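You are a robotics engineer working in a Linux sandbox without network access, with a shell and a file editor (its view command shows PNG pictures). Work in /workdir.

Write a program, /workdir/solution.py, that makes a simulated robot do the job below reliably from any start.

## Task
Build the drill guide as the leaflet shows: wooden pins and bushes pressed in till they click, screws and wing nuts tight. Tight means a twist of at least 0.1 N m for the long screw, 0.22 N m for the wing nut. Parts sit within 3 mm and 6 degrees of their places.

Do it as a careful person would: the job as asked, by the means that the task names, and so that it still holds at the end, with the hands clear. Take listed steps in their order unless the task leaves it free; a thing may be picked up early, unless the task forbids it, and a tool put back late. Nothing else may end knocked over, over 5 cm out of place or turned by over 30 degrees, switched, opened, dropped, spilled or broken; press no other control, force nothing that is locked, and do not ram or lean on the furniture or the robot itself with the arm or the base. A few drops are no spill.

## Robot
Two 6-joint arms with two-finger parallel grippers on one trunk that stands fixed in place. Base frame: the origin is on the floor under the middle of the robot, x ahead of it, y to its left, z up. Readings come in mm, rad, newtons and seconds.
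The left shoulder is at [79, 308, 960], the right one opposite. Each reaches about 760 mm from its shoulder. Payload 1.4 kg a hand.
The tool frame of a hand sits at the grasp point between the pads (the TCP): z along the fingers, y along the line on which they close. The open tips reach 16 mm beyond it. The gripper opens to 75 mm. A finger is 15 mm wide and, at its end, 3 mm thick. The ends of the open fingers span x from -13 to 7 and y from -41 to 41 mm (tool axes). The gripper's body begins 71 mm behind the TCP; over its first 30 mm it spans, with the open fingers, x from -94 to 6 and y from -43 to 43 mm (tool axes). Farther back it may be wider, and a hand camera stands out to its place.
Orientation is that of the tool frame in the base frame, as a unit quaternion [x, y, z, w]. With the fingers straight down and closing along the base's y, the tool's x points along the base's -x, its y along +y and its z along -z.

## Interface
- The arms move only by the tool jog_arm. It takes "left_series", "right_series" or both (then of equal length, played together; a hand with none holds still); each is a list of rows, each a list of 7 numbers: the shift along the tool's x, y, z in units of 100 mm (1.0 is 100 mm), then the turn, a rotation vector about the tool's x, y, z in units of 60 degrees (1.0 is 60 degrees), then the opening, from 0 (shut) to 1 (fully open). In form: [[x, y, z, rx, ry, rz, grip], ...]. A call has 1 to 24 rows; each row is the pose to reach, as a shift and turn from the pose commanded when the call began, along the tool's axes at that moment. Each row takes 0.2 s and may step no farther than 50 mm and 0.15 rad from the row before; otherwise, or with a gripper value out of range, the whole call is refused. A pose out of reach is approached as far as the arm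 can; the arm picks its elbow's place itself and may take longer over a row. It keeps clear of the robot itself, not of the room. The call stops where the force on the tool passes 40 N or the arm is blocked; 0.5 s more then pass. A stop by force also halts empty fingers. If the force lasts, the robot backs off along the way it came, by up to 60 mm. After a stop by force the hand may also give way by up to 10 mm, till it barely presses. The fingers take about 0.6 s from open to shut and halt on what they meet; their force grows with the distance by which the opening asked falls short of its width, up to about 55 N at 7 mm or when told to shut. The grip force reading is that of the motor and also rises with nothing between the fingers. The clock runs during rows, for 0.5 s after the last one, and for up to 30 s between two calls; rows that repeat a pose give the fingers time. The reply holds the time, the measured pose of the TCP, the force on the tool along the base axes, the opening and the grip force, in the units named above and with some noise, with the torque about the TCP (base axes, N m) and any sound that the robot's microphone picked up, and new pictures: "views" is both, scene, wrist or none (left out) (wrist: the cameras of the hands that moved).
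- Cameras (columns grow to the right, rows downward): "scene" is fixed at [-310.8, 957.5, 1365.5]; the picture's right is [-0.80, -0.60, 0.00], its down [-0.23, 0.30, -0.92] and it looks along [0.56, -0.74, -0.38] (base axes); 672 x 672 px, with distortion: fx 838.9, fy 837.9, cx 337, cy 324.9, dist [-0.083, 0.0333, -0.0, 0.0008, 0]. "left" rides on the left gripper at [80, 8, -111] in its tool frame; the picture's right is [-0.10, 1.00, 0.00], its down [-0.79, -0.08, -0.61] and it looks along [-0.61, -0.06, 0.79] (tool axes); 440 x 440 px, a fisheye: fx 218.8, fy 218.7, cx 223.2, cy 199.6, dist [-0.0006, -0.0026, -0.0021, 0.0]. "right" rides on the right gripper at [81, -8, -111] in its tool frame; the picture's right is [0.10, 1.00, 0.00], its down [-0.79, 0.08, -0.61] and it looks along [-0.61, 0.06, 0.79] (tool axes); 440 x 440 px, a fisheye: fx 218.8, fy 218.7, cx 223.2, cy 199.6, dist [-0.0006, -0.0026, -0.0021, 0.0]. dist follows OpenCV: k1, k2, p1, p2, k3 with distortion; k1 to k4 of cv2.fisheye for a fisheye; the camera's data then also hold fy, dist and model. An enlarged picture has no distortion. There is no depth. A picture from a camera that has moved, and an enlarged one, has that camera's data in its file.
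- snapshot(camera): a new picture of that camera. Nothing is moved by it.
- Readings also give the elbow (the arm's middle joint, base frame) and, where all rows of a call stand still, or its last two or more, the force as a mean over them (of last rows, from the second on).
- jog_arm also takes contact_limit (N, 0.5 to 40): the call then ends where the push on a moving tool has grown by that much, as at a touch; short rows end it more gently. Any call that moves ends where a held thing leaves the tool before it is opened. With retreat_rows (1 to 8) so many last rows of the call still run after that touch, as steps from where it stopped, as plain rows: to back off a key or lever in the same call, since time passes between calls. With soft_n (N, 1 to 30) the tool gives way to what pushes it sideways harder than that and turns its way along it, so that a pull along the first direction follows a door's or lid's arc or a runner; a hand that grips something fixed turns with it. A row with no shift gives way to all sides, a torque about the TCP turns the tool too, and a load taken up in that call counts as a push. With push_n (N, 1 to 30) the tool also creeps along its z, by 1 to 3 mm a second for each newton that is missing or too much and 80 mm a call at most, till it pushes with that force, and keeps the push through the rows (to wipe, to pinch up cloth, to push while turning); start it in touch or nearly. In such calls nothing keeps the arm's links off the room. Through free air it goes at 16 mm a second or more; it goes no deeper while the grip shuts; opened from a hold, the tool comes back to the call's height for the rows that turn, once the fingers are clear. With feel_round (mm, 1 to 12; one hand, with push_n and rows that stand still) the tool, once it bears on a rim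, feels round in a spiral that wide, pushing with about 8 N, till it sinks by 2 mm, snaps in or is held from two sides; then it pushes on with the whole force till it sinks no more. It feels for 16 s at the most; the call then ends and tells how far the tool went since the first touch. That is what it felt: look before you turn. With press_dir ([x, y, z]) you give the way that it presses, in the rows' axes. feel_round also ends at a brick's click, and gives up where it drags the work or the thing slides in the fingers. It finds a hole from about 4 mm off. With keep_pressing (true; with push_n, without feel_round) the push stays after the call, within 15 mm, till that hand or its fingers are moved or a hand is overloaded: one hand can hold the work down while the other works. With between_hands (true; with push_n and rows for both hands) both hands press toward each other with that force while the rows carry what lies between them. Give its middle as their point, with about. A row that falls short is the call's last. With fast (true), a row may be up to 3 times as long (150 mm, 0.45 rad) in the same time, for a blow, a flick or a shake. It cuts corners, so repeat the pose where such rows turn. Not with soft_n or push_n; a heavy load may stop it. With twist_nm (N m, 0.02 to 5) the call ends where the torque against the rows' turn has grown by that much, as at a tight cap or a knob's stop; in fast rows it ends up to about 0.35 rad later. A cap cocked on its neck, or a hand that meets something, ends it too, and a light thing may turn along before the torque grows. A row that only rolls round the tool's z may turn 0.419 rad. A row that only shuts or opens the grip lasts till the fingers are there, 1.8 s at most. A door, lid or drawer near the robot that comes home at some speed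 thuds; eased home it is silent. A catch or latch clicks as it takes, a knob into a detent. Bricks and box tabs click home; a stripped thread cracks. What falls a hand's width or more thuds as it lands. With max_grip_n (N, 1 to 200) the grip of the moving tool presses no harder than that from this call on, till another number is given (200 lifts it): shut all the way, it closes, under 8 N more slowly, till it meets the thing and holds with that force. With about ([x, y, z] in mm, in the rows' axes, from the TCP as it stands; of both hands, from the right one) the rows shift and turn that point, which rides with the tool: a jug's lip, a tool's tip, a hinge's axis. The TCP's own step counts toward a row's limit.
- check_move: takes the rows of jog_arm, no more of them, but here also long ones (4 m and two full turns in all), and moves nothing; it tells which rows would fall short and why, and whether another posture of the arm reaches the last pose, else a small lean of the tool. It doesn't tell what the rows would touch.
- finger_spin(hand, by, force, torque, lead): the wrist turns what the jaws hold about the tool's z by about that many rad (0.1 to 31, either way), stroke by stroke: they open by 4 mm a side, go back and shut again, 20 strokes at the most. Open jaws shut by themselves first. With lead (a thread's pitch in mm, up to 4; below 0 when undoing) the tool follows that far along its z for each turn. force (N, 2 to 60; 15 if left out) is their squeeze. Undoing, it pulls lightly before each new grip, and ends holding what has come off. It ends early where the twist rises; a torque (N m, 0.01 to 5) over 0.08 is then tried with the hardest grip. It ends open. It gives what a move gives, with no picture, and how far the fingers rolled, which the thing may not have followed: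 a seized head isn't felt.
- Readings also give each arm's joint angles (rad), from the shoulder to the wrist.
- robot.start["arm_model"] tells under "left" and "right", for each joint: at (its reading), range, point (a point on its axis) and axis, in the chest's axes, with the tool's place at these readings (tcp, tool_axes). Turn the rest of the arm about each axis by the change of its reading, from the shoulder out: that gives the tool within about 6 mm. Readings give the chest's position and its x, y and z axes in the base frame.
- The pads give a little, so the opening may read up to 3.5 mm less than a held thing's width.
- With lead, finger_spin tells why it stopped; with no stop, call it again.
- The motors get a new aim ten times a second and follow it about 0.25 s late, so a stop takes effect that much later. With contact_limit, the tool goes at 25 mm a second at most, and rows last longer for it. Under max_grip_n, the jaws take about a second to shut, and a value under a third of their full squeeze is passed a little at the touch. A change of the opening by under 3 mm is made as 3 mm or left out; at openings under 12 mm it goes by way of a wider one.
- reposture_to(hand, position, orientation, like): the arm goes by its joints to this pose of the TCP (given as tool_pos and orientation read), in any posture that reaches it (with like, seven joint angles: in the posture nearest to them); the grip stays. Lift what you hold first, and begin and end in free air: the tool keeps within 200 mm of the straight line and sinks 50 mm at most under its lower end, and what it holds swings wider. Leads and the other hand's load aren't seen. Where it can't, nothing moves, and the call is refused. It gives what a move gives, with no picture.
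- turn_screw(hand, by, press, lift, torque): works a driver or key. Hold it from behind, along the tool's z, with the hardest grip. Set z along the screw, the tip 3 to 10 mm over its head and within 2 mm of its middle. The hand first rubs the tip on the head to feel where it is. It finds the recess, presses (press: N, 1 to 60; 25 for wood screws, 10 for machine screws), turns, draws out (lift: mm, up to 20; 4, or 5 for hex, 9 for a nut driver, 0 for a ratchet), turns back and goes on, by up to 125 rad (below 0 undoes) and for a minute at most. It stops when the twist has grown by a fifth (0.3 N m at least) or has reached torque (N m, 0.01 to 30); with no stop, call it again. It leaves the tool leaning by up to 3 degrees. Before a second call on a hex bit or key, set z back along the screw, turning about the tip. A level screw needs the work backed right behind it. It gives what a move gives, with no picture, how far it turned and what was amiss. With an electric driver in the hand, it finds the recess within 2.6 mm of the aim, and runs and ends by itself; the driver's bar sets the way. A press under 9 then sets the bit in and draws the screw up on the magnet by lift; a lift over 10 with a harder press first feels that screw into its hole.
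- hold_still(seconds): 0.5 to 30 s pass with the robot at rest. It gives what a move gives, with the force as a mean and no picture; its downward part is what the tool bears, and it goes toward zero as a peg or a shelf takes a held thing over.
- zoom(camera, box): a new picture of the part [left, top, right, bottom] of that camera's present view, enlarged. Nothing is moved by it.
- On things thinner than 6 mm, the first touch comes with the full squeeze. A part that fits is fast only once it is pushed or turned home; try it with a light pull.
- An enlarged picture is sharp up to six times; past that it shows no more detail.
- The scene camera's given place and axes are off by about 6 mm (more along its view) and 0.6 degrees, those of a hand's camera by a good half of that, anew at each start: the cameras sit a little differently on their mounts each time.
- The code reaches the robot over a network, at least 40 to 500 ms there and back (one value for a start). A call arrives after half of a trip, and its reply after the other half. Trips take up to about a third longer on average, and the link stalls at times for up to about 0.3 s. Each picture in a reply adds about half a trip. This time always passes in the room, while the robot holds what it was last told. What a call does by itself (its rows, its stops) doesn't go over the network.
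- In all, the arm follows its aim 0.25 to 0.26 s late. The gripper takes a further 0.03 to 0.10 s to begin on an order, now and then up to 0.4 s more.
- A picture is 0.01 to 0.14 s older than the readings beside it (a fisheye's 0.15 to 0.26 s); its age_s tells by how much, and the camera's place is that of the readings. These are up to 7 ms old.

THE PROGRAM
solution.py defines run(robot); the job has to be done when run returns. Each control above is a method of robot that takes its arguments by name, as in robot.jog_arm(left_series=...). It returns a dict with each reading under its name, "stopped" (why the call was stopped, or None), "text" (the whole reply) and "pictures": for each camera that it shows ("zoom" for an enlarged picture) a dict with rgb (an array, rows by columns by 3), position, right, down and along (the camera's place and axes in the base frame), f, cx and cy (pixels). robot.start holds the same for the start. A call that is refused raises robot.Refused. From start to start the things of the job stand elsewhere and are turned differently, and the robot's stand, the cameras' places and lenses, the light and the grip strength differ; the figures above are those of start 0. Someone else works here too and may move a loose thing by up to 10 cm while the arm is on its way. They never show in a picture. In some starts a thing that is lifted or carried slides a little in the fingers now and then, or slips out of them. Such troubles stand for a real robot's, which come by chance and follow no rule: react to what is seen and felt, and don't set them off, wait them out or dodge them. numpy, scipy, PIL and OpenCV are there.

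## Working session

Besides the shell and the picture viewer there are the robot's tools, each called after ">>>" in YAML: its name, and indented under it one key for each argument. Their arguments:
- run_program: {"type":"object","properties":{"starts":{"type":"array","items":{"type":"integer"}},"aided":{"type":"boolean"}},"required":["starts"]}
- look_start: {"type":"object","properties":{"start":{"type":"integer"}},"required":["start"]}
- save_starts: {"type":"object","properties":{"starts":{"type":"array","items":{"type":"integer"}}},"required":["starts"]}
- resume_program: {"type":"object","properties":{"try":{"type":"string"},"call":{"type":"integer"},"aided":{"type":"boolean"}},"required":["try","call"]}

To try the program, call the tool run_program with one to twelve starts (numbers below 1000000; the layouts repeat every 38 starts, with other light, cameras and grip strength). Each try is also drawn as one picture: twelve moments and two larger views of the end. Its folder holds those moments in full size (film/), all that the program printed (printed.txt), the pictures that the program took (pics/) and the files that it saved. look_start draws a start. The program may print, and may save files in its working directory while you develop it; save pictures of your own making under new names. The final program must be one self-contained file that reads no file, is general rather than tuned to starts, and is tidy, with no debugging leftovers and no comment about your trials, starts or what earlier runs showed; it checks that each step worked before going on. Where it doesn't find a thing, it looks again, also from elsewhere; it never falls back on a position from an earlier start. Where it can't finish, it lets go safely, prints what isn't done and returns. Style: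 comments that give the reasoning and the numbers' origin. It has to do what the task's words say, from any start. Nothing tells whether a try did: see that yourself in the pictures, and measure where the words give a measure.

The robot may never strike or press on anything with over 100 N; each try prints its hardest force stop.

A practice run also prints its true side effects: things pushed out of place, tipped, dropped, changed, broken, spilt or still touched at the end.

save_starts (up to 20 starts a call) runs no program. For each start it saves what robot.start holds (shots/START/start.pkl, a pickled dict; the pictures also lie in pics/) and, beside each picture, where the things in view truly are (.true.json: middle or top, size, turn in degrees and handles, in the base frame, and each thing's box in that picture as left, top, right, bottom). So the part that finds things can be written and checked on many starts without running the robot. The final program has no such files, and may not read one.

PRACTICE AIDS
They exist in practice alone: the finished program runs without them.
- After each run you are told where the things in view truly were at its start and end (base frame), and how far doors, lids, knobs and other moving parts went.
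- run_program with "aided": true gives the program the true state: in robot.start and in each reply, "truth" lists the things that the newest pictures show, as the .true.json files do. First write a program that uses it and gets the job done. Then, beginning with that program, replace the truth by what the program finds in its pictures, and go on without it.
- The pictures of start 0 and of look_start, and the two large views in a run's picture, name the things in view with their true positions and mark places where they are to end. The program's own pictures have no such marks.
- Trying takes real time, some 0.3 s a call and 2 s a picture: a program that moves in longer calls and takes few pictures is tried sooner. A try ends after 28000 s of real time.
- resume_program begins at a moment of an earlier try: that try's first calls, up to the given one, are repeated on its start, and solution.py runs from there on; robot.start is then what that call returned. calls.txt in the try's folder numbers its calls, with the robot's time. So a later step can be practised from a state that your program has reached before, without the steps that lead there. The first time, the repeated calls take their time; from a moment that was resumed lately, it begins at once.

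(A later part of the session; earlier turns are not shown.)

```bash
cd /workdir; cat src/70_handling* src/75_seating*
```

```text
# ======================================================================================
# Taking and putting
# ======================================================================================

HOVER = 22.0  # mm over a grasp: the fingers do not hide the part yet
TIP = np.array([2.0, 0, 17])  # in the tool's frame: what touches first at a usual lean
SURE = 0.33  # the bare mat bears a part's edges out to 0.25 at the most
SURE_SLAB = 0.48  # the mat's edge and grain can pass for the long sides of a slab
SLABS = ("board", "fence", "plate")


def slab_fit(solid, T, views, cover=(), reach=3.0, pivot=None):
    return fit(solid, T, views, freedom((3 * X, 3 * Y, 0.4 * Z), (0.02 * Z,)), reach, cover, pivot)


def look_at(cell, arm, thing, least=SURE):
    """Updates a part's pose from close by. False where it is not there."""
    if thing.kind in SLABS:
        view, cover, least = arm.snapshot(), neighbours(cell, thing, thing.middle), SURE_SLAB
        guesses = [thing.pose @ flat_pose(0, 0, 0, yaw) for yaw in np.radians((-3, -1.5, 0, 1.5, 3))]
        T = search(thing.solid, guesses, [view], grid(10, 1.5), cover, most=200)[0]
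        T, support = slab_fit(thing.solid, T, [view], cover)
    elif thing.seat:
        return measure(cell, arm, thing) is not None
    else:
        view = arm.close_up(place(thing.pose, thing.solid.corners), 12)
        T, support = recognise(cell, thing.kind, thing.middle, [view], view_grid(view, thing.middle, 9, 0.8, 0.55), thing)
    note("look", thing.kind, (view, thing.solid, T), support, place(T, thing.solid.middle) - thing.middle, tilt_of(T))
    if support > least:
        cell.move(thing, nearest_alike(thing.kind, T, thing.pose))
    return support > least


def come_down(arm, thing, goal, floor):
    """Lowers the open hand to a grasp, and returns that grasp as it turns out.

    Where a pad has to meet the part very low, or the part is thin, it feels for the floor. If
    that is lower than was thought, the part is that much farther along the ray it was seen on.
    """
    ray = thing.middle - (arm.pose() @ arm.eye())[:3, 3]
    arm.follow(arm.line(shifted(goal, 4 * Z), 6))
    arm.trim(shifted(goal, 4 * Z), up=4.5)
    room = place(goal, finger_points(arm.opening))[:, 2].min() - floor
    low = place(goal, 12 * Z)[2] - abs(goal[2, 1]) * arm.opening - floor < 6.5
    error = lower(arm, goal, room + 6 if low or thing.kind == "washer" else 0, 1.8) - room
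    if arm.bearing() - arm.free < 1.8:
        arm.trim(goal, 1.5, 1.8)
        return goal
    note("floor", error, room)
    goal = shifted(goal, -ray / ray[2] * error * (abs(error) < 6))
    level = arm.pose()[2, 3] - goal[2, 3] + 0.7 if low else max(arm.pose()[2, 3] - goal[2, 3], 0)
    if np.hypot(*(goal - arm.pose())[:2, 3]) > 2 or not low:  # leaning fingers also skid forward as they touch
        arm.relax()
        arm.trim(shifted(goal, level * Z), 1.5, 1.5 if low else 1.0, 3 if low else 5)
        if low:
            lower(arm, shifted(goal, level * Z), 3, 1.8, touching=True)
    return goal


def lower(arm, goal, depth, most, touching=False):
    """Goes down past `goal` by up to `depth`, holding its x and y, till something bears `most` N.

    Returns how far below the goal the tool has come. Unless it may be touching already, its
    first readings tell what force is read with nothing borne.
    """
    readings = [arm.bearing()]
    for _ in range(30):
        if not touching:
            arm.free = np.median(readings[:3])
        miss, load = goal[:3, 3] - arm.pose()[:3, 3], readings[-1] - arm.free
        sunk = miss[2] - FLEX * max(load, 0)
        note("lower", miss, load)
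        if sunk > depth - 0.7 or load > most:
            break
        across = np.clip(miss * (0.7, 0.7, 0), -2, 2)
        # In free air a step of the aim goes straight down; in touch it has to be a straight force.
        stopped = (arm.nudge(push=min(1.5 + load / 3, 0.7 + most - load), wait=1) if load > 1.8
                   else arm.nudge(across - Z * min(depth - sunk + 0.5, 3.0 if sunk < 3 else 5.0), wait=1))
        if stopped:
            raise Trouble(f"the {arm.name} hand was stopped on its way down: {stopped}")
        readings.append(arm.bearing())
    return sunk


def take(cell, thing, grasp):
    """Takes a part with a planned grasp. False where the part turns out to lie otherwise."""
    arm, expected = grasp.arm, thing.pose
    cell.travel(arm, shifted(grasp.pose, HOVER * Z), grasp.opening)
    if not look_at(cell, arm, thing):
        raise Lost(thing, "is not where it was seen")
    goal = thing.pose @ inverse(expected) @ grasp.pose
    if gap(goal, grasp.pose)[0] > 8 or gap(goal, grasp.pose)[1] > 0.12 or np.isinf(cramp(cell.obstacles(thing), arm, shifted(goal, 1.5 * Z), arm.opening)):
        return False
    goal = come_down(arm, thing, goal, floor_at(cell, thing.middle[None], thing)[0])
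    before = arm.pose()
    # Shut in two steps, the fingers do not flick away a part that they have caught badly.
    width = arm.grip(grasp.width - 6)
    if arm.opening and width > grasp.width - 4:
        width = arm.grip(0)
    note("grip", width, grasp.width, (inverse(goal) @ before)[:3, 3], (inverse(before) @ arm.pose())[:3, 3])
    if not grasp.width - 4 < width < grasp.width + 2.5:
        thing.failures += 1
        let_go(cell, arm, grasp.opening)
        if thing.failures % 4 == 3 and not thing.seat:
            raise Lost(thing, "is not felt where it is seen")
        return False
    # The pads centre the part; along and across them it is where the hand came to rest.
    arm.held, arm.hold = thing, pose((inverse(blend(before, arm.pose(), 0.5)) @ goal)[:3, 3] * (1, 0, 1)) @ grasp.hold
    arm.span, arm.taken_from = width, goal @ grasp.hold
    arm.rise(26)
    if thing.seat and arm.bearing() - arm.free < -5:
        arm.follow([before])
        let_go(cell, arm, grasp.opening)
        raise Trouble(f"the {thing.kind} does not come out of its seat")
    thing.seat = None
    return True


def let_go(cell, arm, opening):
    """Opens the fingers and gets clear. If one is under the part, it is first drawn out like a spatula."""
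    arm.relax()
    under = abs(arm.pose()[2, 1]) > 0.7
    thing, arm.held = arm.held, None
    if thing and thing.kind == "screw":  # let go from the full squeeze, its thin shank springs out sideways
        for width, force in ((0, 12), (0, 3), (arm.span + 5.5, 200)):
            arm.grip(width, max_grip_n=force)
    arm.grip(arm.span + 6 if thing and under else opening)
    if thing:
        thing.pose = arm.pose() @ arm.hold
    if under:
        steps = [shifted(arm.pose(), unit(arm.pose()[:3, 2] * (1, 1, 0)) * -way) for way in range(4, 25, 4)]
        arm.follow([T for T in steps if arm.slack(T) > 0])
    arm.rise(HOVER - 2)


def put_down(cell, arm, target, opening):
    """Sets the held part down on a level top, by touch. One that has slipped may hang lower than is known."""
    thing = arm.held
    doubt = 14 * thing.lost
    cell.travel(arm, shifted(target @ inverse(arm.hold), (10 + doubt) * Z))
    if not thing.lost:
        look_in_hand(arm, arm.snapshot() if thing.kind in SLABS else arm.close_up(place(arm.pose() @ arm.hold, thing.solid.corners), 12))
    goal = target @ inverse(arm.hold)
    arm.follow(arm.line(shifted(goal, (4 + doubt) * Z), 3))
    lower(arm, goal, 10 + doubt, 2.2 + WEIGHTS.get(thing.kind, 0))
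    let_go(cell, arm, opening)
    if thing.kind in RIGHTS_ITSELF and tilt_of(thing.pose) < 35:
        thing.pose = swung(thing.pose, thing.pose[:3, 3], unit(np.cross(thing.pose[:3, 2], Z)) * np.radians(tilt_of(thing.pose)))
    thing.pose = let_down(cell, thing.kind, thing.pose, thing)


def look_in_hand(arm, view, afresh=True):
    """Updates the hold from a picture, and returns how well that bears it out.

    afresh: the part has been carried, so it may have slid down or turned between the pads.
    """
    solid, T = arm.held.solid, view.tool @ arm.hold
    closing, pad = view.tool[:3, 1], place(view.tool, 11 * Z)
    level = unit(np.cross(closing, Z))
    # Seen end on, a part hardly shows its tilt: fit after fit would let that drift if it were left as free.
    shifts, tilt = ((2 * Z, 2.5 * unit(pad - view.eye)), 0.015) if afresh else ((), 0.004)
    free = freedom((*shifts, 0.6 * level, 0.5 * closing), (tilt * closing, tilt * level, 0.02 * Z))
    guesses = [(T, 0)]
    if afresh:
        # Of the slides between the pads that look alike, the likeliest: 3 mm up or down are as likely as 1.4 mm level.
        upward = unit(np.cross(place(T, solid.middle) - view.eye, closing))
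        slide = 3 ** 2 * upward[2] * Z + 1.4 ** 2 * (upward @ level) * level
        slides = np.array([up * slide / np.sqrt(slide @ upward) + side * closing
                           for up in np.arange(-2.4, 2.5, 0.16) for side in (-1, -0.5, 0, 0.5, 1)])
        guesses += [(search(solid, [swung(T, pad, closing * angle)], [view], slides, most=200)[0], 0.02 + 0.6 * abs(angle))
                    for angle in (0, -0.06, 0.06, -0.13, 0.13)]
    fits = [(*fit(solid, guess, [view], free, 1.2 if afresh else 0.6, pivot=pad), doubt) for guess, doubt in guesses]
    T, support, _ = max(fits, key=lambda result: result[1] - result[2])
    note("in hand", arm.held.kind, (view, solid, T), support, (T - view.tool @ arm.hold)[:3, 3], np.degrees(turn_vector(inverse(arm.hold) @ inverse(view.tool) @ T)))
    if afresh and support < SURE:
        raise Lost(arm.held, "does not sit in the fingers as it was taken")
    arm.hold = inverse(view.tool) @ T
    return support


# ======================================================================================
# Setting a part into its seat
# ======================================================================================

class Seat:
    """Where a part belongs, in the board's frame.

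    travel: how far it goes down after it has met the rim of its hole, or the top of its peg.
    caught: from that depth on it cannot tip out any more. early: how much sooner than at the
    bottom the hand may let go.
    """

    def __init__(self, kind, position, travel, caught, early, push=6):
        self.kind, self.local, self.travel, self.caught, self.early = kind, pose(position), travel, caught, early
        self.push, self.entered, self.depth = push, 3.5 if kind in SLABS else 1.3, travel - early + 2

    def mouth(self, cell):
        """The middle of the hole's rim, or of the peg's top."""
        return place(cell.board.pose @ self.local, self.travel * Z)

    def poses(self, cell):
        """All poses in which the part is right."""
        T = cell.board.pose @ self.local
        return T @ SPINS if self.kind in ROUND or self.kind == "wing nut" else np.array(flips(self.kind, T))

    def places(self, cell, thing):
        return Places(cell, thing, self.poses(cell), early=self.early,
                      measure=turning_strain if self.kind == "wing nut" else fine_strain)


# The leaflet's steps 2 to 10, in its order.
SEATS = ([Seat("pin", (40, y, 9), 12, 5, 2, 14) for y in (48, -48)]
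         + [Seat("fence", (40, 0, 21), 32, 8, 1, 8), Seat("plate", (30, 0, 41), 12, 5, 1, 9)]
         + [Seat("screw", (40, y, 15), 38, 8, 24) for y in (80, -80)]
         + [Seat("red bush" if i % 2 else "blue bush", (17, 96 - 32 * i, 42), 11, 5, 0) for i in range(7)]
         + [Seat("stop block", (-0.4, y, 21), 29, 14, 1) for y in (155, -155)]
         + [Seat("washer", (0, y, 41), 9, 3, 4.5) for y in (155, -155)]
         + [Seat("wing nut", (0, y, 43), 7, 1.5, 3) for y in (155, -155)]
         + [Seat("index pin", (41, 0, 42), 11, 4, 2)])
ON_PLATE = ("screw", "blue bush", "red bush", "index pin")


def fit_work(cell, seat, views, reach):
    """Fits what a seat is part of; the whole work is moved with it. Returns how well the pictures bear that out.

    Only what is fast and rigid with the seat is fitted; all else just hides things.
    Its height is left as it is: the arm knows that better than a picture's scale tells it.
    """
    board, arm, point = cell.board, views[0].arm, seat.mouth(cell)
    rigid = ("plate", *ON_PLATE) if seat.kind in ON_PLATE else ("board", "pin", "fence", "washer")
    members = [thing for thing in cell.things if thing.kind in rigid and (thing.fast or thing is board)]
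    solid = Solid.joined([(thing.solid, inverse(board.pose) @ thing.pose) for thing in members])
    solid.middle = place(inverse(board.pose), point)
    if arm.held:
        arm.held.pose = views[0].tool @ arm.hold
    cover = [(thing.solid, thing.pose) for thing in cell.things if thing not in members
             and np.linalg.norm(thing.middle - point) < thing.solid.radius + 90]
    T = search(solid, [board.pose], views, view_grid(views[-1], point, reach, reach / 8, 0), cover, most=200)[0]
    T, support = fit(solid, T, views, freedom((3 * X, 3 * Y), (0.012 * Z,)), max(reach / 4, 0.8), cover)
    note("work", seat.kind, (views[-1], solid, T), support, place(T, solid.middle) - point, np.degrees(heading(T[:3, 0])))
    if support > SURE_SLAB:
        cell.move(board, T)
    return support


def sight_work(cell, seat, views, reach=7.0):
    """Updates the work's pose from pictures of a seat. Where they leave doubt, a wide picture decides."""
    before = seat.mouth(cell)
    if fit_work(cell, seat, views, reach) < 0.7:
        views = [views[0].arm.snapshot(), views[-1]]
        seek_work(cell, views[:1])
        if fit_work(cell, seat, views, 5) < SURE_SLAB:
            raise Lost(cell.board, "does not show where it was seen")
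    if np.linalg.norm(seat.mouth(cell) - before) > 18:
        raise Trouble("the board has moved")


class Setting:
    """A held part on its way into its seat, where it is to lie in the pose `target`."""

    SPOTS = grid(5.5, 0.4)

    def __init__(self, cell, arm, seat, target):
        self.cell, self.arm, self.seat, self.thing = cell, arm, seat, arm.held
        self.board = cell.board
        self.local = inverse(self.board.pose) @ target
        self.touch = 2.2 + WEIGHTS.get(seat.kind, 0)  # N
        self.felt = np.zeros(3)  # by so much a touch has shown the pictures to be off
        self.tried = np.zeros((0, 3))  # where, beside the hole as it is seen, the part has come down
        self.support = 0.0  # with which the part last showed in the fingers
        self.lead = 0.5 * unit((target[:3, 3] - arm.base()) * (1, 1, 0))  # how far from its aim it lands

    def entry(self):
        """The part's pose where it meets the rim of its hole, or the top of its peg."""
        return shifted(self.board.pose @ self.local, self.seat.travel * Z)

    def mouth(self):
        """The tool's pose for that."""
        return shifted(self.entry() @ inverse(self.arm.hold), self.felt)

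    def likeliest_spot(self):
        """The hole is within some 1.5 mm of where it is seen, and mostly takes a part that lands within 1 mm."""
        def near(points, spread=1.0):
            return np.exp(-0.5 * ((self.SPOTS[:, None] - points) ** 2).sum(-1) / spread ** 2)

        # A screw is seen end on, where a tilt does not show: its tip may be some mm off, towards the fingers' heels.
        offsets = np.outer((0, 0, 2.5, 4.5) if self.thing.kind == "screw" else 0, unit(self.mouth()[:3, 0] * (1, 1, 0)))
        belief = near(offsets, 1.5).sum(1) * (1 - 0.8 * near(self.tried)).prod(1)
        return self.SPOTS[(near(self.SPOTS) @ belief).argmax()]

    def picture(self):
        return self.arm.close_up(place(self.arm.pose() @ self.arm.hold, self.thing.solid.corners), 16)

    def first_look(self, offset):
        self.cell.travel(self.arm, shifted(self.mouth(), offset))
        views = [self.arm.snapshot()] + ([] if self.thing.kind in SLABS else [self.picture()])
        self.support = look_in_hand(self.arm, views[-1])
        sight_work(self.cell, self.seat, views)

    def feel_level(self):
        """Sets the part down beside its seat, to learn where along the camera's ray it is held.

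        One camera cannot tell a part that is lower from one that is nearer; a touch can.
        """
        arm, obstacles = self.arm, self.cell.obstacles()
        # Only across the ray is the part's place sure enough for it to miss the hole.
        across = unit(np.cross((self.entry() - self.mouth() @ arm.eye())[:3, 3], Z))
        aside = max(6 * across, -6 * across, key=lambda v: obstacles.around(arm, shifted(self.mouth(), v), arm.width()))
        self.first_look(14 * Z + aside)
        beside = shifted(self.mouth(), aside)
        arm.follow(arm.line(shifted(beside, 6 * Z), 6))
        arm.trim(shifted(beside, 6 * Z), 1.5, 5)
        depth = lower(arm, beside, 10, self.touch)
        ray = (beside @ arm.hold - beside @ arm.eye())[:3, 3]
        note("felt", depth, arm.bearing() - arm.free)
        if depth < -7:
            raise Lost(self.thing, "touches sooner than it could as it was taken")
        self.felt = self.felt - ray / ray[2] * depth

    def try_mouth(self, spot):
        """Comes down on the seat from just above. Returns where it lands, and how deep it goes at a light touch.

        Returns no place where the last touch has shifted the part in the fingers.
        """
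        arm = self.arm
        if self.thing.kind in SLABS:
            # A slab would hide the pins, so it is looked at on their near side.
            self.first_look(12 * Z - 42 * self.board.pose[:3, 0])
            arm.follow(arm.line(shifted(self.mouth(), 8 * Z), 8))
        else:
            arm.follow([shifted(arm.pose(), 4 * Z), shifted(self.mouth(), 4 * Z)])
            view = self.picture()
            if look_in_hand(arm, view, afresh=False) < 0.65 * self.support:
                return None, 0
            sight_work(self.cell, self.seat, [view], 3.5)
        aim = shifted(self.mouth(), spot - self.lead)
        arm.trim(shifted(aim, 4 * Z), 0.7, 5, 3)
        depth = lower(arm, aim, self.seat.depth, self.touch)
        landed = (arm.pose() - self.mouth())[:3, 3] * (1, 1, 0)
        note("hop", (arm.pose() - self.mouth())[:3, 3], depth, spot, self.lead)
        self.tried = np.vstack([self.tried, landed])
        self.lead = np.clip(self.lead + 0.6 * (landed - spot), -2.5, 2.5)
        return shifted(self.mouth(), landed), depth

    def catch_thread(self):
        """Turns a nut on the stud's end under a light push, then tries it with a light pull."""
        arm, start, obstacles = self.arm, self.arm.pose(), self.cell.obstacles()
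        stroke = [swung(start, (start @ arm.hold)[:3, 3], -Z * np.radians(STEP * i)) for i in range(24)]
        stroke[1:] = itertools.takewhile(lambda T: arm.slack(T) > 0.05 and obstacles.around(arm, T, 40) > 0, stroke[1:])
        arm.send([arm.aim_for(T, push=3) for T in stroke], twist_nm=0.4)
        end = arm.pose()
        arm.follow([shifted(end, height * Z) for height in (3, 6, 9)])  # 9 mm pull with about 3 N
        note("caught", len(stroke), (end - start)[:3, 3], (arm.pose() - end)[:3, 3], arm.bearing() - arm.free, (self.picture(),))
        if arm.pose()[2, 3] < end[2, 3] + 4:
            arm.follow([end])
            return True
        arm.follow([shifted(T, 9 * Z) for T in stroke[::-1]])
        return False

    def pass_fence(self, hole):
        """A stop block has only 1 mm to spare beside the fence. From its top it is lifted, drawn back and turned a little."""
        arm = self.arm
        for yaw in np.radians((0, 2, -2, 4, -4)):
            goal = shifted(swung(hole, (hole @ arm.hold)[:3, 3], yaw * Z), -2 * self.board.pose[:3, 0])
            arm.follow([shifted(goal, -4 * Z)])
            depth = lower(arm, goal, self.seat.caught + 2, self.touch + 1, touching=True)
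            note("fence", yaw, depth, (arm.pose() - self.mouth())[:3, 3])
            if depth > self.seat.caught:
                break
        return shifted(arm.pose(), depth * Z), depth

    def set_in(self):
        """Returns whether the part has gone in so far that it cannot tip out.

        The arm is too soft to slide a part to its hole (it sticks, then jumps), so each try
        comes from above.
        """
        if self.thing.kind not in SLABS:
            self.feel_level()
        for attempt in range(6):
            hole, depth = self.try_mouth(self.likeliest_spot() if attempt else np.zeros(3))
            if hole is None:
                break
            if self.thing.kind == "wing nut":
                if self.catch_thread():
                    return True
                continue
            if self.thing.kind == "stop block" and 6 < depth < self.seat.caught:
                hole, depth = self.pass_fence(hole)
            if depth > self.seat.entered:
                depth = lower(self.arm, hole, self.seat.depth, self.seat.push, touching=True)
                note("pushed", (self.arm.pose() - self.mouth())[:3, 3], depth, (self.picture(),))
            if self.seat.entered < depth < self.seat.caught:
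                self.arm.wiggle(5, 9)
                depth = lower(self.arm, hole, self.seat.depth, self.seat.push, touching=True)
                note("wiggled", (self.arm.pose() - self.mouth())[:3, 3], depth, (self.picture(),))
            if depth > self.seat.caught:
                return True
        self.arm.rise(12)
        return False


def reach_for(cell, point, tip, opening, *without, onward=0 * Z):
    """The arm, and its pose, that most easily puts a point of the tool on a point of the bench and moves on from there."""
    obstacles, best = cell.obstacles(*without), (np.inf, None, None)
    axes = [hand_axes(yaw, lean) for yaw in range(-120, 121, 15) for lean in range(-15, 61, 5)]
    tools = np.array([pose(point - R @ tip, R) for R in axes])
    for arm in cell.arms:
        costs = (strain(arm, tools) + strain(arm, pose(onward) @ tools)) / 2
        for i in np.argsort(costs)[:60]:
            if costs[i] < best[0]:
                best = min(best, (costs[i] + cramp(obstacles, arm, tools[i], opening), arm, tools[i]), key=lambda b: b[0])
    if best[1] is None:
        raise NoWay(f"no hand gets at the place {point.round()}")
    return best[1:]


def measure(cell, arm, thing):
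    """Updates the pose of a part in its seat. Returns how high (mm) it stands, or None where it does not show."""
    board, seat, solid = cell.board, thing.seat, thing.solid
    local = inverse(board.pose) @ nearest_alike(thing.kind, board.pose @ seat.local, thing.pose)
    view = arm.snapshot() if thing.kind in SLABS else arm.close_up(place(board.pose @ local, solid.corners), 16)
    sight_work(cell, seat, [view])
    home, cover = board.pose @ local, neighbours(cell, thing, thing.middle)
    guesses = [home @ flat_pose(0, 0, 0, yaw) for yaw in np.radians(np.arange(-90, 90, 7.5) if thing.kind == "wing nut" else [0])]
    T = search(solid, guesses, [view], np.outer(np.arange(-2, seat.travel + 1, 0.4), Z), cover, most=200)[0]
    free = freedom((3 * Z, 0.3 * X, 0.3 * Y), (0.02 * X, 0.02 * Y, 0.05 * Z))
    T, support = fit(solid, T, [view], free, 1, cover, pivot=seat.mouth(cell))
    if support < SURE_SLAB and thing.kind in ("screw", "stop block"):  # these may be stuck askew or beside their place
        guesses = [shifted(home, height * Z) for height in np.arange(6, seat.travel, 3)]
        guesses = search(solid, guesses, [view], grid(10, 0.8), cover, most=200)
        fits = [fit(solid, guess, [view], freedom(2 * np.eye(3), 0.05 * np.eye(3)), 1.5, cover) for guess in guesses]
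        T, support = max([(T, support + 0.1)] + fits, key=lambda result: result[1])
        support -= 0.1
    note("high", thing.kind, (view, solid, T), support, (T - home)[:3, 3])
    if support < 0.42:
        return None
    thing.pose = T
    return (T - home)[2, 3]


def height_of(cell, arm, thing):
    height = measure(cell, arm, thing)
    if height is None:
        raise Trouble(f"the {thing.kind} does not show in its seat")
    return height


def press(cell, thing, force):
    """Presses on a part's top with the fingertips, till it clicks or bears `force`. Returns its height then."""
    # The tips stand either side of a bush's bore and of a stud.
    opening, tip = {"blue bush": 9, "red bush": 9, "stop block": 14, "washer": 14}.get(thing.kind, 0), TIP

    def top():
        return place(thing.pose, thing.solid.high[2] * Z)

    arm, T = reach_for(cell, top(), tip, opening, thing)
    cell.travel(arm, shifted(T, 12 * Z), 24)
    height_of(cell, arm, thing)
    arm.grip(opening)
    T = shifted(T, top() - place(T, tip))
    arm.follow(arm.line(shifted(T, 3 * Z), 4))
    arm.trim(shifted(T, 3 * Z), 1.0, 5)
    lower(arm, T, 8, 2.2)
    arm.heard = ""
    for _ in range(16):
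        load = arm.bearing() - arm.free
        note("push", (arm.pose() - T)[:3, 3], load)
        # The robot stops a push at 40 N, but a quarter of a second late: a last quick step gets past that.
        step = force + 1.5 - load if load > 28 else min(4, force + 1.5 - load)
        if "snap" in arm.heard or load > force or arm.nudge(push=step, rows=2, wait=0):
            break
    note("pressed", (arm.close_up([top(), top() - 20 * Z], 16),))
    arm.follow([blend(arm.pose(), shifted(T, 12 * Z), share) for share in (0.3, 0.6, 1)])
    arm.grip(24)
    thing.clicked = "snap" in arm.heard
    return height_of(cell, arm, thing)
```

```bash
cd /workdir; cat src/78_turning* src/80_staging* src/85_board*
```

```text
# ======================================================================================
# Turning screws and nuts
# ======================================================================================

STEP = 7.5  # degrees of a stroke per row: half a turn is one call


def stroke_for(cell, thing, centre, opening, span, tip=TIP):
    """The arm and the tool poses of an easy clockwise stroke of the fingertips round a point.

    The more the hand leans, the farther it reaches, but the less of its pads is on the part.
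    """
    obstacles, best = cell.obstacles(thing), (-np.inf, None, None)
    for arm, lean in itertools.product(cell.arms, (10, 16, 22, 28)):
        tools = np.array([pose(centre - R @ tip, R) for R in (hand_axes(yaw, lean) for yaw in np.arange(200, -200, -STEP))])
        slacks = arm.slack(tools)
        free = [slack > 0.08 and not arm.is_barred(T) and obstacles.around(arm, shifted(T, 3 * Z), opening) > 0.2
                for T, slack in zip(tools, slacks)]
        for first in range(len(tools)):
            count = min((free[first:] + [False]).index(False), round(span / STEP) + 1)
            worth = count - lean + 10 * min(slacks[first:first + count].min(initial=1), 0.3)
            if count > 5 and worth > best[0]:
                best = worth, arm, tools[first:first + count]
    if best[1] is None:
        raise NoWay(f"no hand can turn the {thing.kind}")
    return best[1:]


def pivot_of(start, end):
    """The upright axis round which one pose has turned into another."""
    motion = end @ inverse(start)
    return np.r_[np.linalg.solve(np.eye(2) - motion[:2, :2], motion[:2, 3] + motion[:2, 2] * start[2, 3]), 0]


def tighten_screw(cell, thing):
    """Turns a screw by its head, with the fingertips on the plate, till it will go no farther.

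    The pads slip on the head at about 0.14 N m. That is over the twist that is asked and
    does the thread no harm, so the screw is tight once strokes meet 0.1 N m near their start.
    """
    under_head = thing.seat.mouth(cell)
    arm, tools = stroke_for(cell, thing, under_head, 20, 160)
    cell.travel(arm, shifted(tools[0], 20 * Z), 24)
    height_of(cell, arm, thing)
    axis = thing.seat.mouth(cell)
    tools = pose(axis - under_head) @ tools
    arm.opening = 20
    arm.follow(arm.line(shifted(tools[0], 7 * Z), 5))
    arm.trim(shifted(tools[0], 7 * Z), up=4)
    tools = pose(-Z * lower(arm, tools[0], 5, 1.8)) @ tools
    drift, stops = np.zeros(3), 0
    for _ in range(26):  # the thread takes six turns
        pressed = pose(drift - 1.5 * Z) @ tools
        if arm.grip(0) < 2:
            break
        start = arm.pose()
        stopped = arm.follow(pressed[1:], wait=0, twist_nm=0.1)
        reached = int(np.argmin([gap(arm.pose(), T)[1] for T in tools]))
        note("stroke", arm.width(), reached, drift, (start - tools[0])[:3, 3], (arm.pose() - tools[reached])[:3, 3], arm.bearing(), bool(stopped))
        if arm.width() < 2:
            break
        stops = stops + 1 if stopped and reached < 6 and arm.width() > 8 else 0  # the head reads 9.3 mm
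        if stopped:
            arm.follow(pressed[reached:reached + 4])
        elif reached > 11:  # the head has led the hand round its true axis
            drift = np.clip(drift + 0.6 * (pivot_of(start, arm.pose()) - axis * (1, 1, 0) - drift), -3, 3)
        if stops == 3:
            break
        arm.grip(20)
        first = shifted(tools[0], drift)
        arm.follow([*(pose(drift - 1.5 * Z) @ tools)[reached:0:-2], shifted(first, -1.5 * Z)], fast=True)
        arm.trim(first, 1.5, 9, 2)
        if arm.pose()[2, 3] > first[2, 3] + 1:
            lower(arm, first, 0.5, 1.8)
    arm.grip(20)
    arm.rise(20)
    return stops == 3 and height_of(cell, arm, thing) < 2


def tighten_nut(cell, thing):
    """Turns a wing nut down till it takes about 0.45 N m, twice what is asked.

    The fingers shut on the hub and drive the wings with their edges, which they meet 25 degrees
    past square. Where the hand cannot go back so far, shutting them turns the nut on by itself.
    """
    board, tip = cell.board, np.array([-1.0, 0, 17])
    centre = place(board.pose @ thing.seat.local, 5 * Z)
    arm, tools = stroke_for(cell, thing, centre, 48, 180, tip)
    span, first = STEP * (len(tools) - 1), shifted(tools[0], -centre)

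    def tool(angle, height):
        axis = place(board.pose @ thing.seat.local, (5 + height) * Z)
        return swung(shifted(first, axis), axis, -Z * np.radians(angle))

    def sweep(start, end, height):
        return [tool(angle, height) for angle in np.linspace(start, end, int(np.ceil(abs(end - start) / STEP)) + 2)[1:]]

    def turned(T):
        return (np.degrees(heading(first[:3, 1]) - heading(T[:3, 1])) + 90) % 360 - 90

    cell.travel(arm, tool(0, 26), 50)
    for _ in range(20):  # the thread takes five turns
        height = height_of(cell, arm, thing)
        angle = np.clip((turned(thing.pose) + 110 + 45) % 180 - 45, 0, span)
        arm.follow(sweep(0, angle, height + 5))
        arm.trim(tool(angle, height), 1.2, 2, 3)
        width = arm.grip(0)
        arm.follow(sweep(angle, span, height - 0.5), wait=1, twist_nm=0.3)
        start = angle  # DEV
        angle = turned(arm.pose())
        while arm.twist() < 0.58 and angle < span - 3:  # the roll joint's friction is 0.1 N m of that
            angle += 6
            arm.follow([tool(angle, height - 0.5)])
        tight = arm.twist() >= 0.58
        note("stroke", height, start, width, angle, (arm.pose() - tool(angle, height))[:3, 3], arm.bearing(), arm.twist(), arm.read("ft_torque")[2], arm.width())
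        arm.follow([arm.pose()])
        arm.grip(50)
        if tight:
            break
        arm.follow(sweep(turned(arm.pose()), 0, height + 8)[::-2][::-1], fast=True)
    arm.rise(26)
    return tight and height_of(cell, arm, thing) < 2


# ======================================================================================
# Getting a part into a hand that can build it in
# ======================================================================================

# Tilts (degrees) from which a part settles upright when it is let go: at most 60 % of what would tip it.
RIGHTS_ITSELF = {"wing nut": (0, -14, 14, -28, 28), "blue bush": (0, -7, 7), "red bush": (0, -7, 7)}


def free_spots(cell, thing):
    """Places for a small part on the mat or on the board's near strip, and how crowded or risky each is."""
    board = cell.board
    pieces = [place(other.pose, part) for other in cell.things if other is not thing for part in other.solid.parts
              if part is not board.solid.parts[0]] + FURNITURE + cell.lane
    on_mat = block(np.arange(MAT_X[0] + 45, 600, 25), np.arange(MAT_Y[0] + 60, MAT_Y[1] - 30, 25), (MAT,))
    on_board = place(board.pose, block((-38,), np.arange(-100, 101, 25), (21,)))[:0 if board.lost else None]
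    rooms = read_plan(distance_plan(pieces + board.pieces), on_mat), read_plan(distance_plan(pieces), on_board)
    points, room = np.vstack([on_mat, on_board]), np.concatenate(rooms) - thing.solid.radius
    brink = np.maximum(1 - (points[:, 0] - MAT_X[0]) / 100, 0)  # what rolls off the table is gone for good
    return points[room > 8], (2 * np.maximum(1 - room / 40, 0) ** 2 + 4 * brink ** 2)[room > 8]


def upright_stands(cell, thing, seat):
    """Places where a part may stand and wait, each costed by how easily it then gets to its seat."""
    points, crowding = free_spots(cell, thing)
    goal = seat.poses(cell)[:1, :3, 3]
    costs = crowding + np.min([ease(arm, points) + ease(arm, goal, fine_strain) for arm in cell.arms], 0)
    good = np.argsort(costs)[:60]
    poses, totals = [], []
    for tilt, yaw in itertools.product(RIGHTS_ITSELF.get(thing.kind, (0,)), range(0, 360, 30)):
        T = resting(cell, thing.kind, points[0], tilt, yaw, thing)
        poses += [shifted(T, point - points[0]) for point in points[good]]
        totals += list(costs[good] + abs(tilt) / 12)
    return Places(cell, thing, poses, totals, early=1.5 * (thing.kind == "wing nut"))


def lying_stands(cell, thing, places):
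    """Places where a part may lie and wait, each costed by the grasp that then takes it to `places`.

    Its heading matters: a block has to end square to the fence, and a part that is to end
    upright has to be taken with the hand leaning far over.
    """
    points, crowding = free_spots(cell, thing)
    shape = resting(cell, thing.kind, Z * TABLE, {"screw": 86, "stop block": 0}.get(thing.kind, 90), 0, thing)
    moves = np.array([flat_pose(*(point - Z * TABLE), yaw) for point in points for yaw in np.arange(24) * np.pi / 12])
    tools, parts, widths, costs = candidates(Thing(thing.kind, shape), (0,))
    usable = np.nonzero((costs < 0.7) & (lowest_of_hand(tools, widths) > TABLE + 0.3))[0]
    onward = []
    for arm in cell.arms:
        holds = [(i, inverse(tools[i]) @ parts[i]) for i in usable]
        holds.sort(key=lambda pair: costs[pair[0]] + places.bounds(arm, pair[1]).min())
        options = ((arm, i, costs[i] + places.best(arm, hold, widths[i] + 6)[0]) for i, hold in holds[:80])
        onward += itertools.islice((option for option in options if np.isfinite(option[2])), 8)
    if not onward:
        return None
    totals = np.array([np.where(places.obstacles.under_body(moves @ tools[i]), cost + strain(arm, moves @ tools[i]), np.inf)
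                       for arm, i, cost in onward]) + np.repeat(crowding, 24)
    fetching = np.min([ease(arm, points) + ease(arm, thing.middle[None]) for arm in cell.arms], 0)
    good = np.argsort(totals.min(0) + np.repeat(fetching, 24))[:500]

    def later(n):
        k = good[n // 2]
        arm, i, _ = onward[totals[:, k].argmin()]
        return cramp(places.obstacles, arm, moves[k] @ tools[i], widths[i] + 10)

    # Rolled over it lies the same, but can be put there from another hold.
    poses = [moves[k] @ shape @ flat_pose(0, 0, 0, roll) for k in good for roll in (0, np.pi)]
    return Places(cell, thing, poses, np.repeat(totals.min(0)[good], 2), later=later)


def stands_aside(cell, thing, lying, early=2):
    """Places for a part that is only to be out of the way: upright if that can be, else as in the pose `lying`."""
    points, crowding = free_spots(cell, thing)
    costs = crowding + np.min([ease(arm, points) + ease(arm, thing.middle[None]) for arm in cell.arms], 0)
    good, poses, totals = np.argsort(costs)[:25], [], []
    upright = [] if thing.kind in ("pin", "screw") else [(np.eye(4), 0)]
    for (T, cost), spin in itertools.product(upright + [(lying, 3)], SPINS[::2]):
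        T = let_down(cell, thing.kind, pose(points[0], spin[:3, :3] @ T[:3, :3]) @ pose(-thing.solid.middle), thing)
        poses += [shifted(T, point - points[0]) for point in points[good]]
        totals += list(costs[good] + cost)
    return Places(cell, thing, poses, totals, early=early)


def set_aside(cell, arm):
    """Puts the held part down wherever its hold allows, if need be from a few mm up. A slab goes back to where it lay."""
    thing, target = arm.held, None
    thing.pose = arm.pose() @ arm.hold
    for early in (2, 8, 20):
        if target is None and thing.kind not in SLABS:
            target = stands_aside(cell, thing, arm.taken_from, early).best(arm, arm.hold, arm.width() + 6)[1]
    try:
        put_down(cell, arm, arm.taken_from if target is None else target, arm.width() + 10)
    except NoWay:  # then it is left on whatever is below it
        lower(arm, arm.pose(), 140, 2.2 + WEIGHTS.get(thing.kind, 0))
        let_go(cell, arm, arm.width() + 10)
        thing.lost = True


def move_to(cell, thing, places):
    """Takes a part and puts it down in one of the places. False where no hand can do that."""
    for _ in range(6):
        grasp = choose_grasp(cell, thing, places) or choose_grasp(cell, thing, places, SKEWS)
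        if grasp is None:
            return False
        if take(cell, thing, grasp):
            put_down(cell, grasp.arm, places.best(grasp.arm, grasp.hold, grasp.width + 6)[1], grasp.width + 10)
            thing.failures = 0
            if not look_at(cell, grasp.arm, thing):
                raise Lost(thing, "does not lie as it was put down")
            return True
    raise Trouble(f"the {thing.kind} could not be taken")


def free_up(cell, thing):
    """For a part that cannot be got any farther: moves it as it lies, or else a neighbour that hems it in."""
    room = distance_plan(thing.pieces)
    near = sorted((other for other in cell.loose() if read_plan(room, other.middle) < 70), key=lambda other: read_plan(room, other.middle))
    for other in near:
        if move_to(cell, other, stands_aside(cell, other, other.pose)):
            break


def plan(cell, thing, seat, moves, skews=(0,)):
    """The next move of a part: a grasp, its places, and whether they are the seat. None if there is none.

    moves: how often it has been put down already. Each time makes another one less welcome.
    """
    # A washer that has been laid flat is hard to take again.
    options, bother = [], 2.5 + 3 * moves - 2 * thing.failures + 4 * (thing.kind == "washer")

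    def consider(places, extra, last=False):
        grasp = places and choose_grasp(cell, thing, places, skews)
        if grasp:
            options.append((grasp.cost + extra, grasp, places, last))

    def wanting(level):
        return not options or min(option[0] for option in options) > level

    places = seat.places(cell, thing)
    consider(places, 0, last=True)
    if thing.kind not in SLABS + ("screw", "stop block") and wanting(bother):
        places = upright_stands(cell, thing, seat)
        consider(places, bother)
        bother += 2.5
    if thing.kind not in SLABS + ("washer",) and wanting(bother + 5):
        consider(lying_stands(cell, thing, places), bother)
    note("plan", thing.kind, thing.middle, round(tilt_of(thing.pose)), [(round(float(o[0]), 1), o[1].arm.name[0], round(lean_of(o[1].pose)), o[3]) for o in options])
    return min(options, key=lambda option: option[0])[1:] if options else None


def deliver(cell, thing, seat):
    """Brings a part, by as many moves as it takes, into the fingers that will set it in.

    Returns that arm, and the pose in which it can best set the part in.
    """
    moves = 0
    for _ in range(12):
        step = plan(cell, thing, seat, moves) or plan(cell, thing, seat, moves, SKEWS)
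        if step is None:
            free_up(cell, thing)
            step = plan(cell, thing, seat, moves)
        if step is None:
            thing.failures += 1
            raise NoWay(f"no hand gets the {thing.kind} at {thing.middle.round()} to its seat")
        grasp, places, last = step
        if take(cell, thing, grasp):
            arm = grasp.arm
            target = places.best(arm, arm.hold, grasp.width + 6)[1] if last else None
            if target is None:
                target = places.best(arm, grasp.hold, grasp.width + 6)[1]
            if last:
                return arm, target
            put_down(cell, arm, target, grasp.width + 12)
            moves, thing.failures = moves + 1, 0
    raise Trouble(f"the {thing.kind} could not be taken")



# ======================================================================================
# Drawing the board into reach
# ======================================================================================

STUDS = np.array([(0, 155, 38), (0, -155, 38)], float)  # where the pads take them, in the board's frame
FINGER_ROOM = 16.0  # mm beside a slab: for a finger, its play and the error of putting down


def beyond_reach(cell, T):
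    """By how much (mm) the worst seat is beyond easy reach with the board at T.

    Up to 515 mm from its foot an arm leans its hand by under 15 degrees; to turn it by half a
    turn there, as a nut needs, it has to be nearer.
    """
    seats = place(T, [seat.local[:3, 3] for seat in SEATS])
    distances = np.min([np.hypot(*(seats - arm.base())[:, :2].T) for arm in cell.arms], 0)
    return (distances - [480 if seat.kind == "wing nut" else 515 for seat in SEATS]).max()


def work_place(cell):
    """Where the board is to stand: no nearer than it has to be, and by a way clear of racks and washers."""
    room, board = distance_plan(FURNITURE + [lathe((36, z), x=x, y=y) for x, y, z in WASHER_PLACES]), cell.board

    def clear(T):
        return all(read_plan(room, place(blend(board.pose, T, share), board.solid.skin)).min() > 12 for share in (1, 0.75, 0.5))

    poses = [flat_pose(x, y, MAT) for x in range(395, 580, 5) for y in range(-180, -30, 5)]
    return min(filter(clear, poses), default=board.pose,
               key=lambda T: max(beyond_reach(cell, T), 0) + 0.1 * gap(T, board.pose)[0])


def towed(T, stud, point):
    """The board's pose once a stud is drawn to a point: the other end follows like a trailer's axle."""
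    for hitch in np.linspace(place(T, stud), point, 12):
        T = flat_pose(0, 0, MAT, heading((hitch - place(T, stud * (1, -1, 1))) * np.sign(stud[1])) - np.pi / 2)
        T = shifted(T, (hitch - place(T, stud)) * (1, 1, 0))
    return T


def free_pull(cell, stud, goal):
    """The shift by which a stud can be drawn towards its place before the board is askew or near something."""
    board, riders = cell.board, cell.on_board()
    room = np.minimum(distance_plan([piece for thing in cell.things if thing not in riders for piece in thing.pieces]),
                      distance_plan(FURNITURE) + FINGER_ROOM - 6)
    least = min(read_plan(room, place(board.pose, board.solid.skin)).min() - 1, FINGER_ROOM)
    most = max(abs(heading(board.pose[:3, 0])), np.radians(9))
    start, shift = place(board.pose, stud), np.zeros(3)
    for point in np.linspace(start, place(goal, stud), 50):
        T = towed(board.pose, stud, point)
        if abs(heading(T[:3, 0])) > most + 0.001 or read_plan(room, place(T, board.solid.skin)).min() < least:
            break
        shift = (point - start) * (1, 1, 0)
    return shift


def pull(cell, stud, shift):
    """Draws the board along by one of its studs."""
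    board, pad = cell.board, 10 * Z
    start = place(board.pose, stud)
    arm, T = reach_for(cell, start, pad, 22, onward=shift)
    cell.travel(arm, shifted(T, 30 * Z), 22)
    if not look_at(cell, arm, board):
        raise Lost(board, "is not where it was seen")
    there = shifted(T, place(board.pose, stud) - start)
    arm.follow(arm.line(there, 5))
    arm.trim(there, 1.5, 3)
    if 4 < arm.grip(0) < 10:
        # The aim is a little high: the board's end had better hang in the fingers than be pressed on the mat.
        end = shifted(T, shift + 2 * Z)
        if not arm.follow(arm.line(end, 6)):
            arm.trim(end, 2.5, 6, 2)
        note("pulled", shift, (arm.pose() - end)[:3, 3], arm.width(), arm.read("contact_force"))
        arm.follow([shifted(arm.pose(), Z * min(T[2, 3] - arm.pose()[2, 3], 0))])
        cell.move(board, towed(board.pose, stud, place(arm.pose(), pad)))
    let_go(cell, arm, 26)
    if not look_at(cell, arm, board):
        raise Lost(board, "has not followed the hand")


def clear_away(cell, corners):
    """Takes the small parts off a stretch of the mat."""
    room = distance_plan([corners])
    for thing in cell.loose():
        on_mat = np.vstack(thing.pieces)[:, 2].min() < MAT + 5
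        if on_mat and read_plan(room, np.vstack(thing.pieces)).min() < FINGER_ROOM + 2:
            move_to(cell, thing, stands_aside(cell, thing, thing.pose))


def front_place(cell, slab, y):
    """The free place for a slab that is nearest the mat's front edge, if that gains 10 mm; else None."""
    others = [piece for other in cell.things if other.kind in SLABS and other is not slab for piece in other.pieces]
    room, half = distance_plan(others + FURNITURE), slab.solid.high[0]
    for x in np.arange(MAT_X[0] - 5 + half, slab.pieces[0][:, 0].max() - half - 10, 2):
        if read_plan(room, place(flat_pose(x, y, MAT), slab.solid.skin)).min() > FINGER_ROOM:
            return flat_pose(x, y, MAT)
    return None


def make_way(cell, goal):
    """Moves the plate or the fence out of the board's way. False where neither can give more room.

    The plate fits on the board, before the pins and best between the studs; the fence does not.
    """
    slabs = [slab for kind in ("plate", "fence") for slab in cell.all(kind) if slab not in cell.on_board()]
    options = [(slab, cell.board.pose @ pose((-39, y, 21))) for slab in slabs if slab.kind == "plate" for y in (0, -80, 80)]
    options += [(slab, front_place(cell, slab, goal[1, 3])) for slab in slabs]
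    for slab, T in options:
        if T is not None and slab_in_reach(cell, T):
            clear_away(cell, place(T, slab.solid.corners))
            if move_to(cell, slab, Places(cell, slab, flips(slab.kind, T))):
                return True
    return False


def slab_in_reach(cell, T):
    """A slab is gripped across, so the hand cannot lean forward to reach it: 510 mm ahead is the limit."""
    return T[0, 3] - np.mean([arm.base()[0] for arm in cell.arms]) < 510


def bring_board(cell):
    """Draws the board to where the hands can work on it, or as far as the fence lying before it needs.

    While the fence's seat is in reach, fence and plate are left lying: built in, they are out of the way.
    """
    board, goal = cell.board, work_place(cell)
    if beyond_reach(cell, board.pose) < max(beyond_reach(cell, goal), 0) + 20:
        return
    way = np.vstack([place(T, board.solid.corners) for T in (board.pose, goal)])
    cell.lane = [np.vstack([way, place(goal, board.solid.corners) * (0, 1, 1) + X * MAT_X[0]])]
    for _ in range(24):
        if np.linalg.norm(place(board.pose, STUDS) - place(goal, STUDS), axis=1).max() < 14:
            break
        clear_away(cell, np.vstack([place(T, board.solid.corners) for T in (board.pose, goal)]))
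        stud, shift = max(((stud, free_pull(cell, stud, goal)) for stud in STUDS), key=lambda pair: np.linalg.norm(pair[1]))
        if np.linalg.norm(shift) > 7:
            pull(cell, stud, shift)
        elif slab_in_reach(cell, board.pose @ pose((65, 0, 0))) or not make_way(cell, goal):
            break
```

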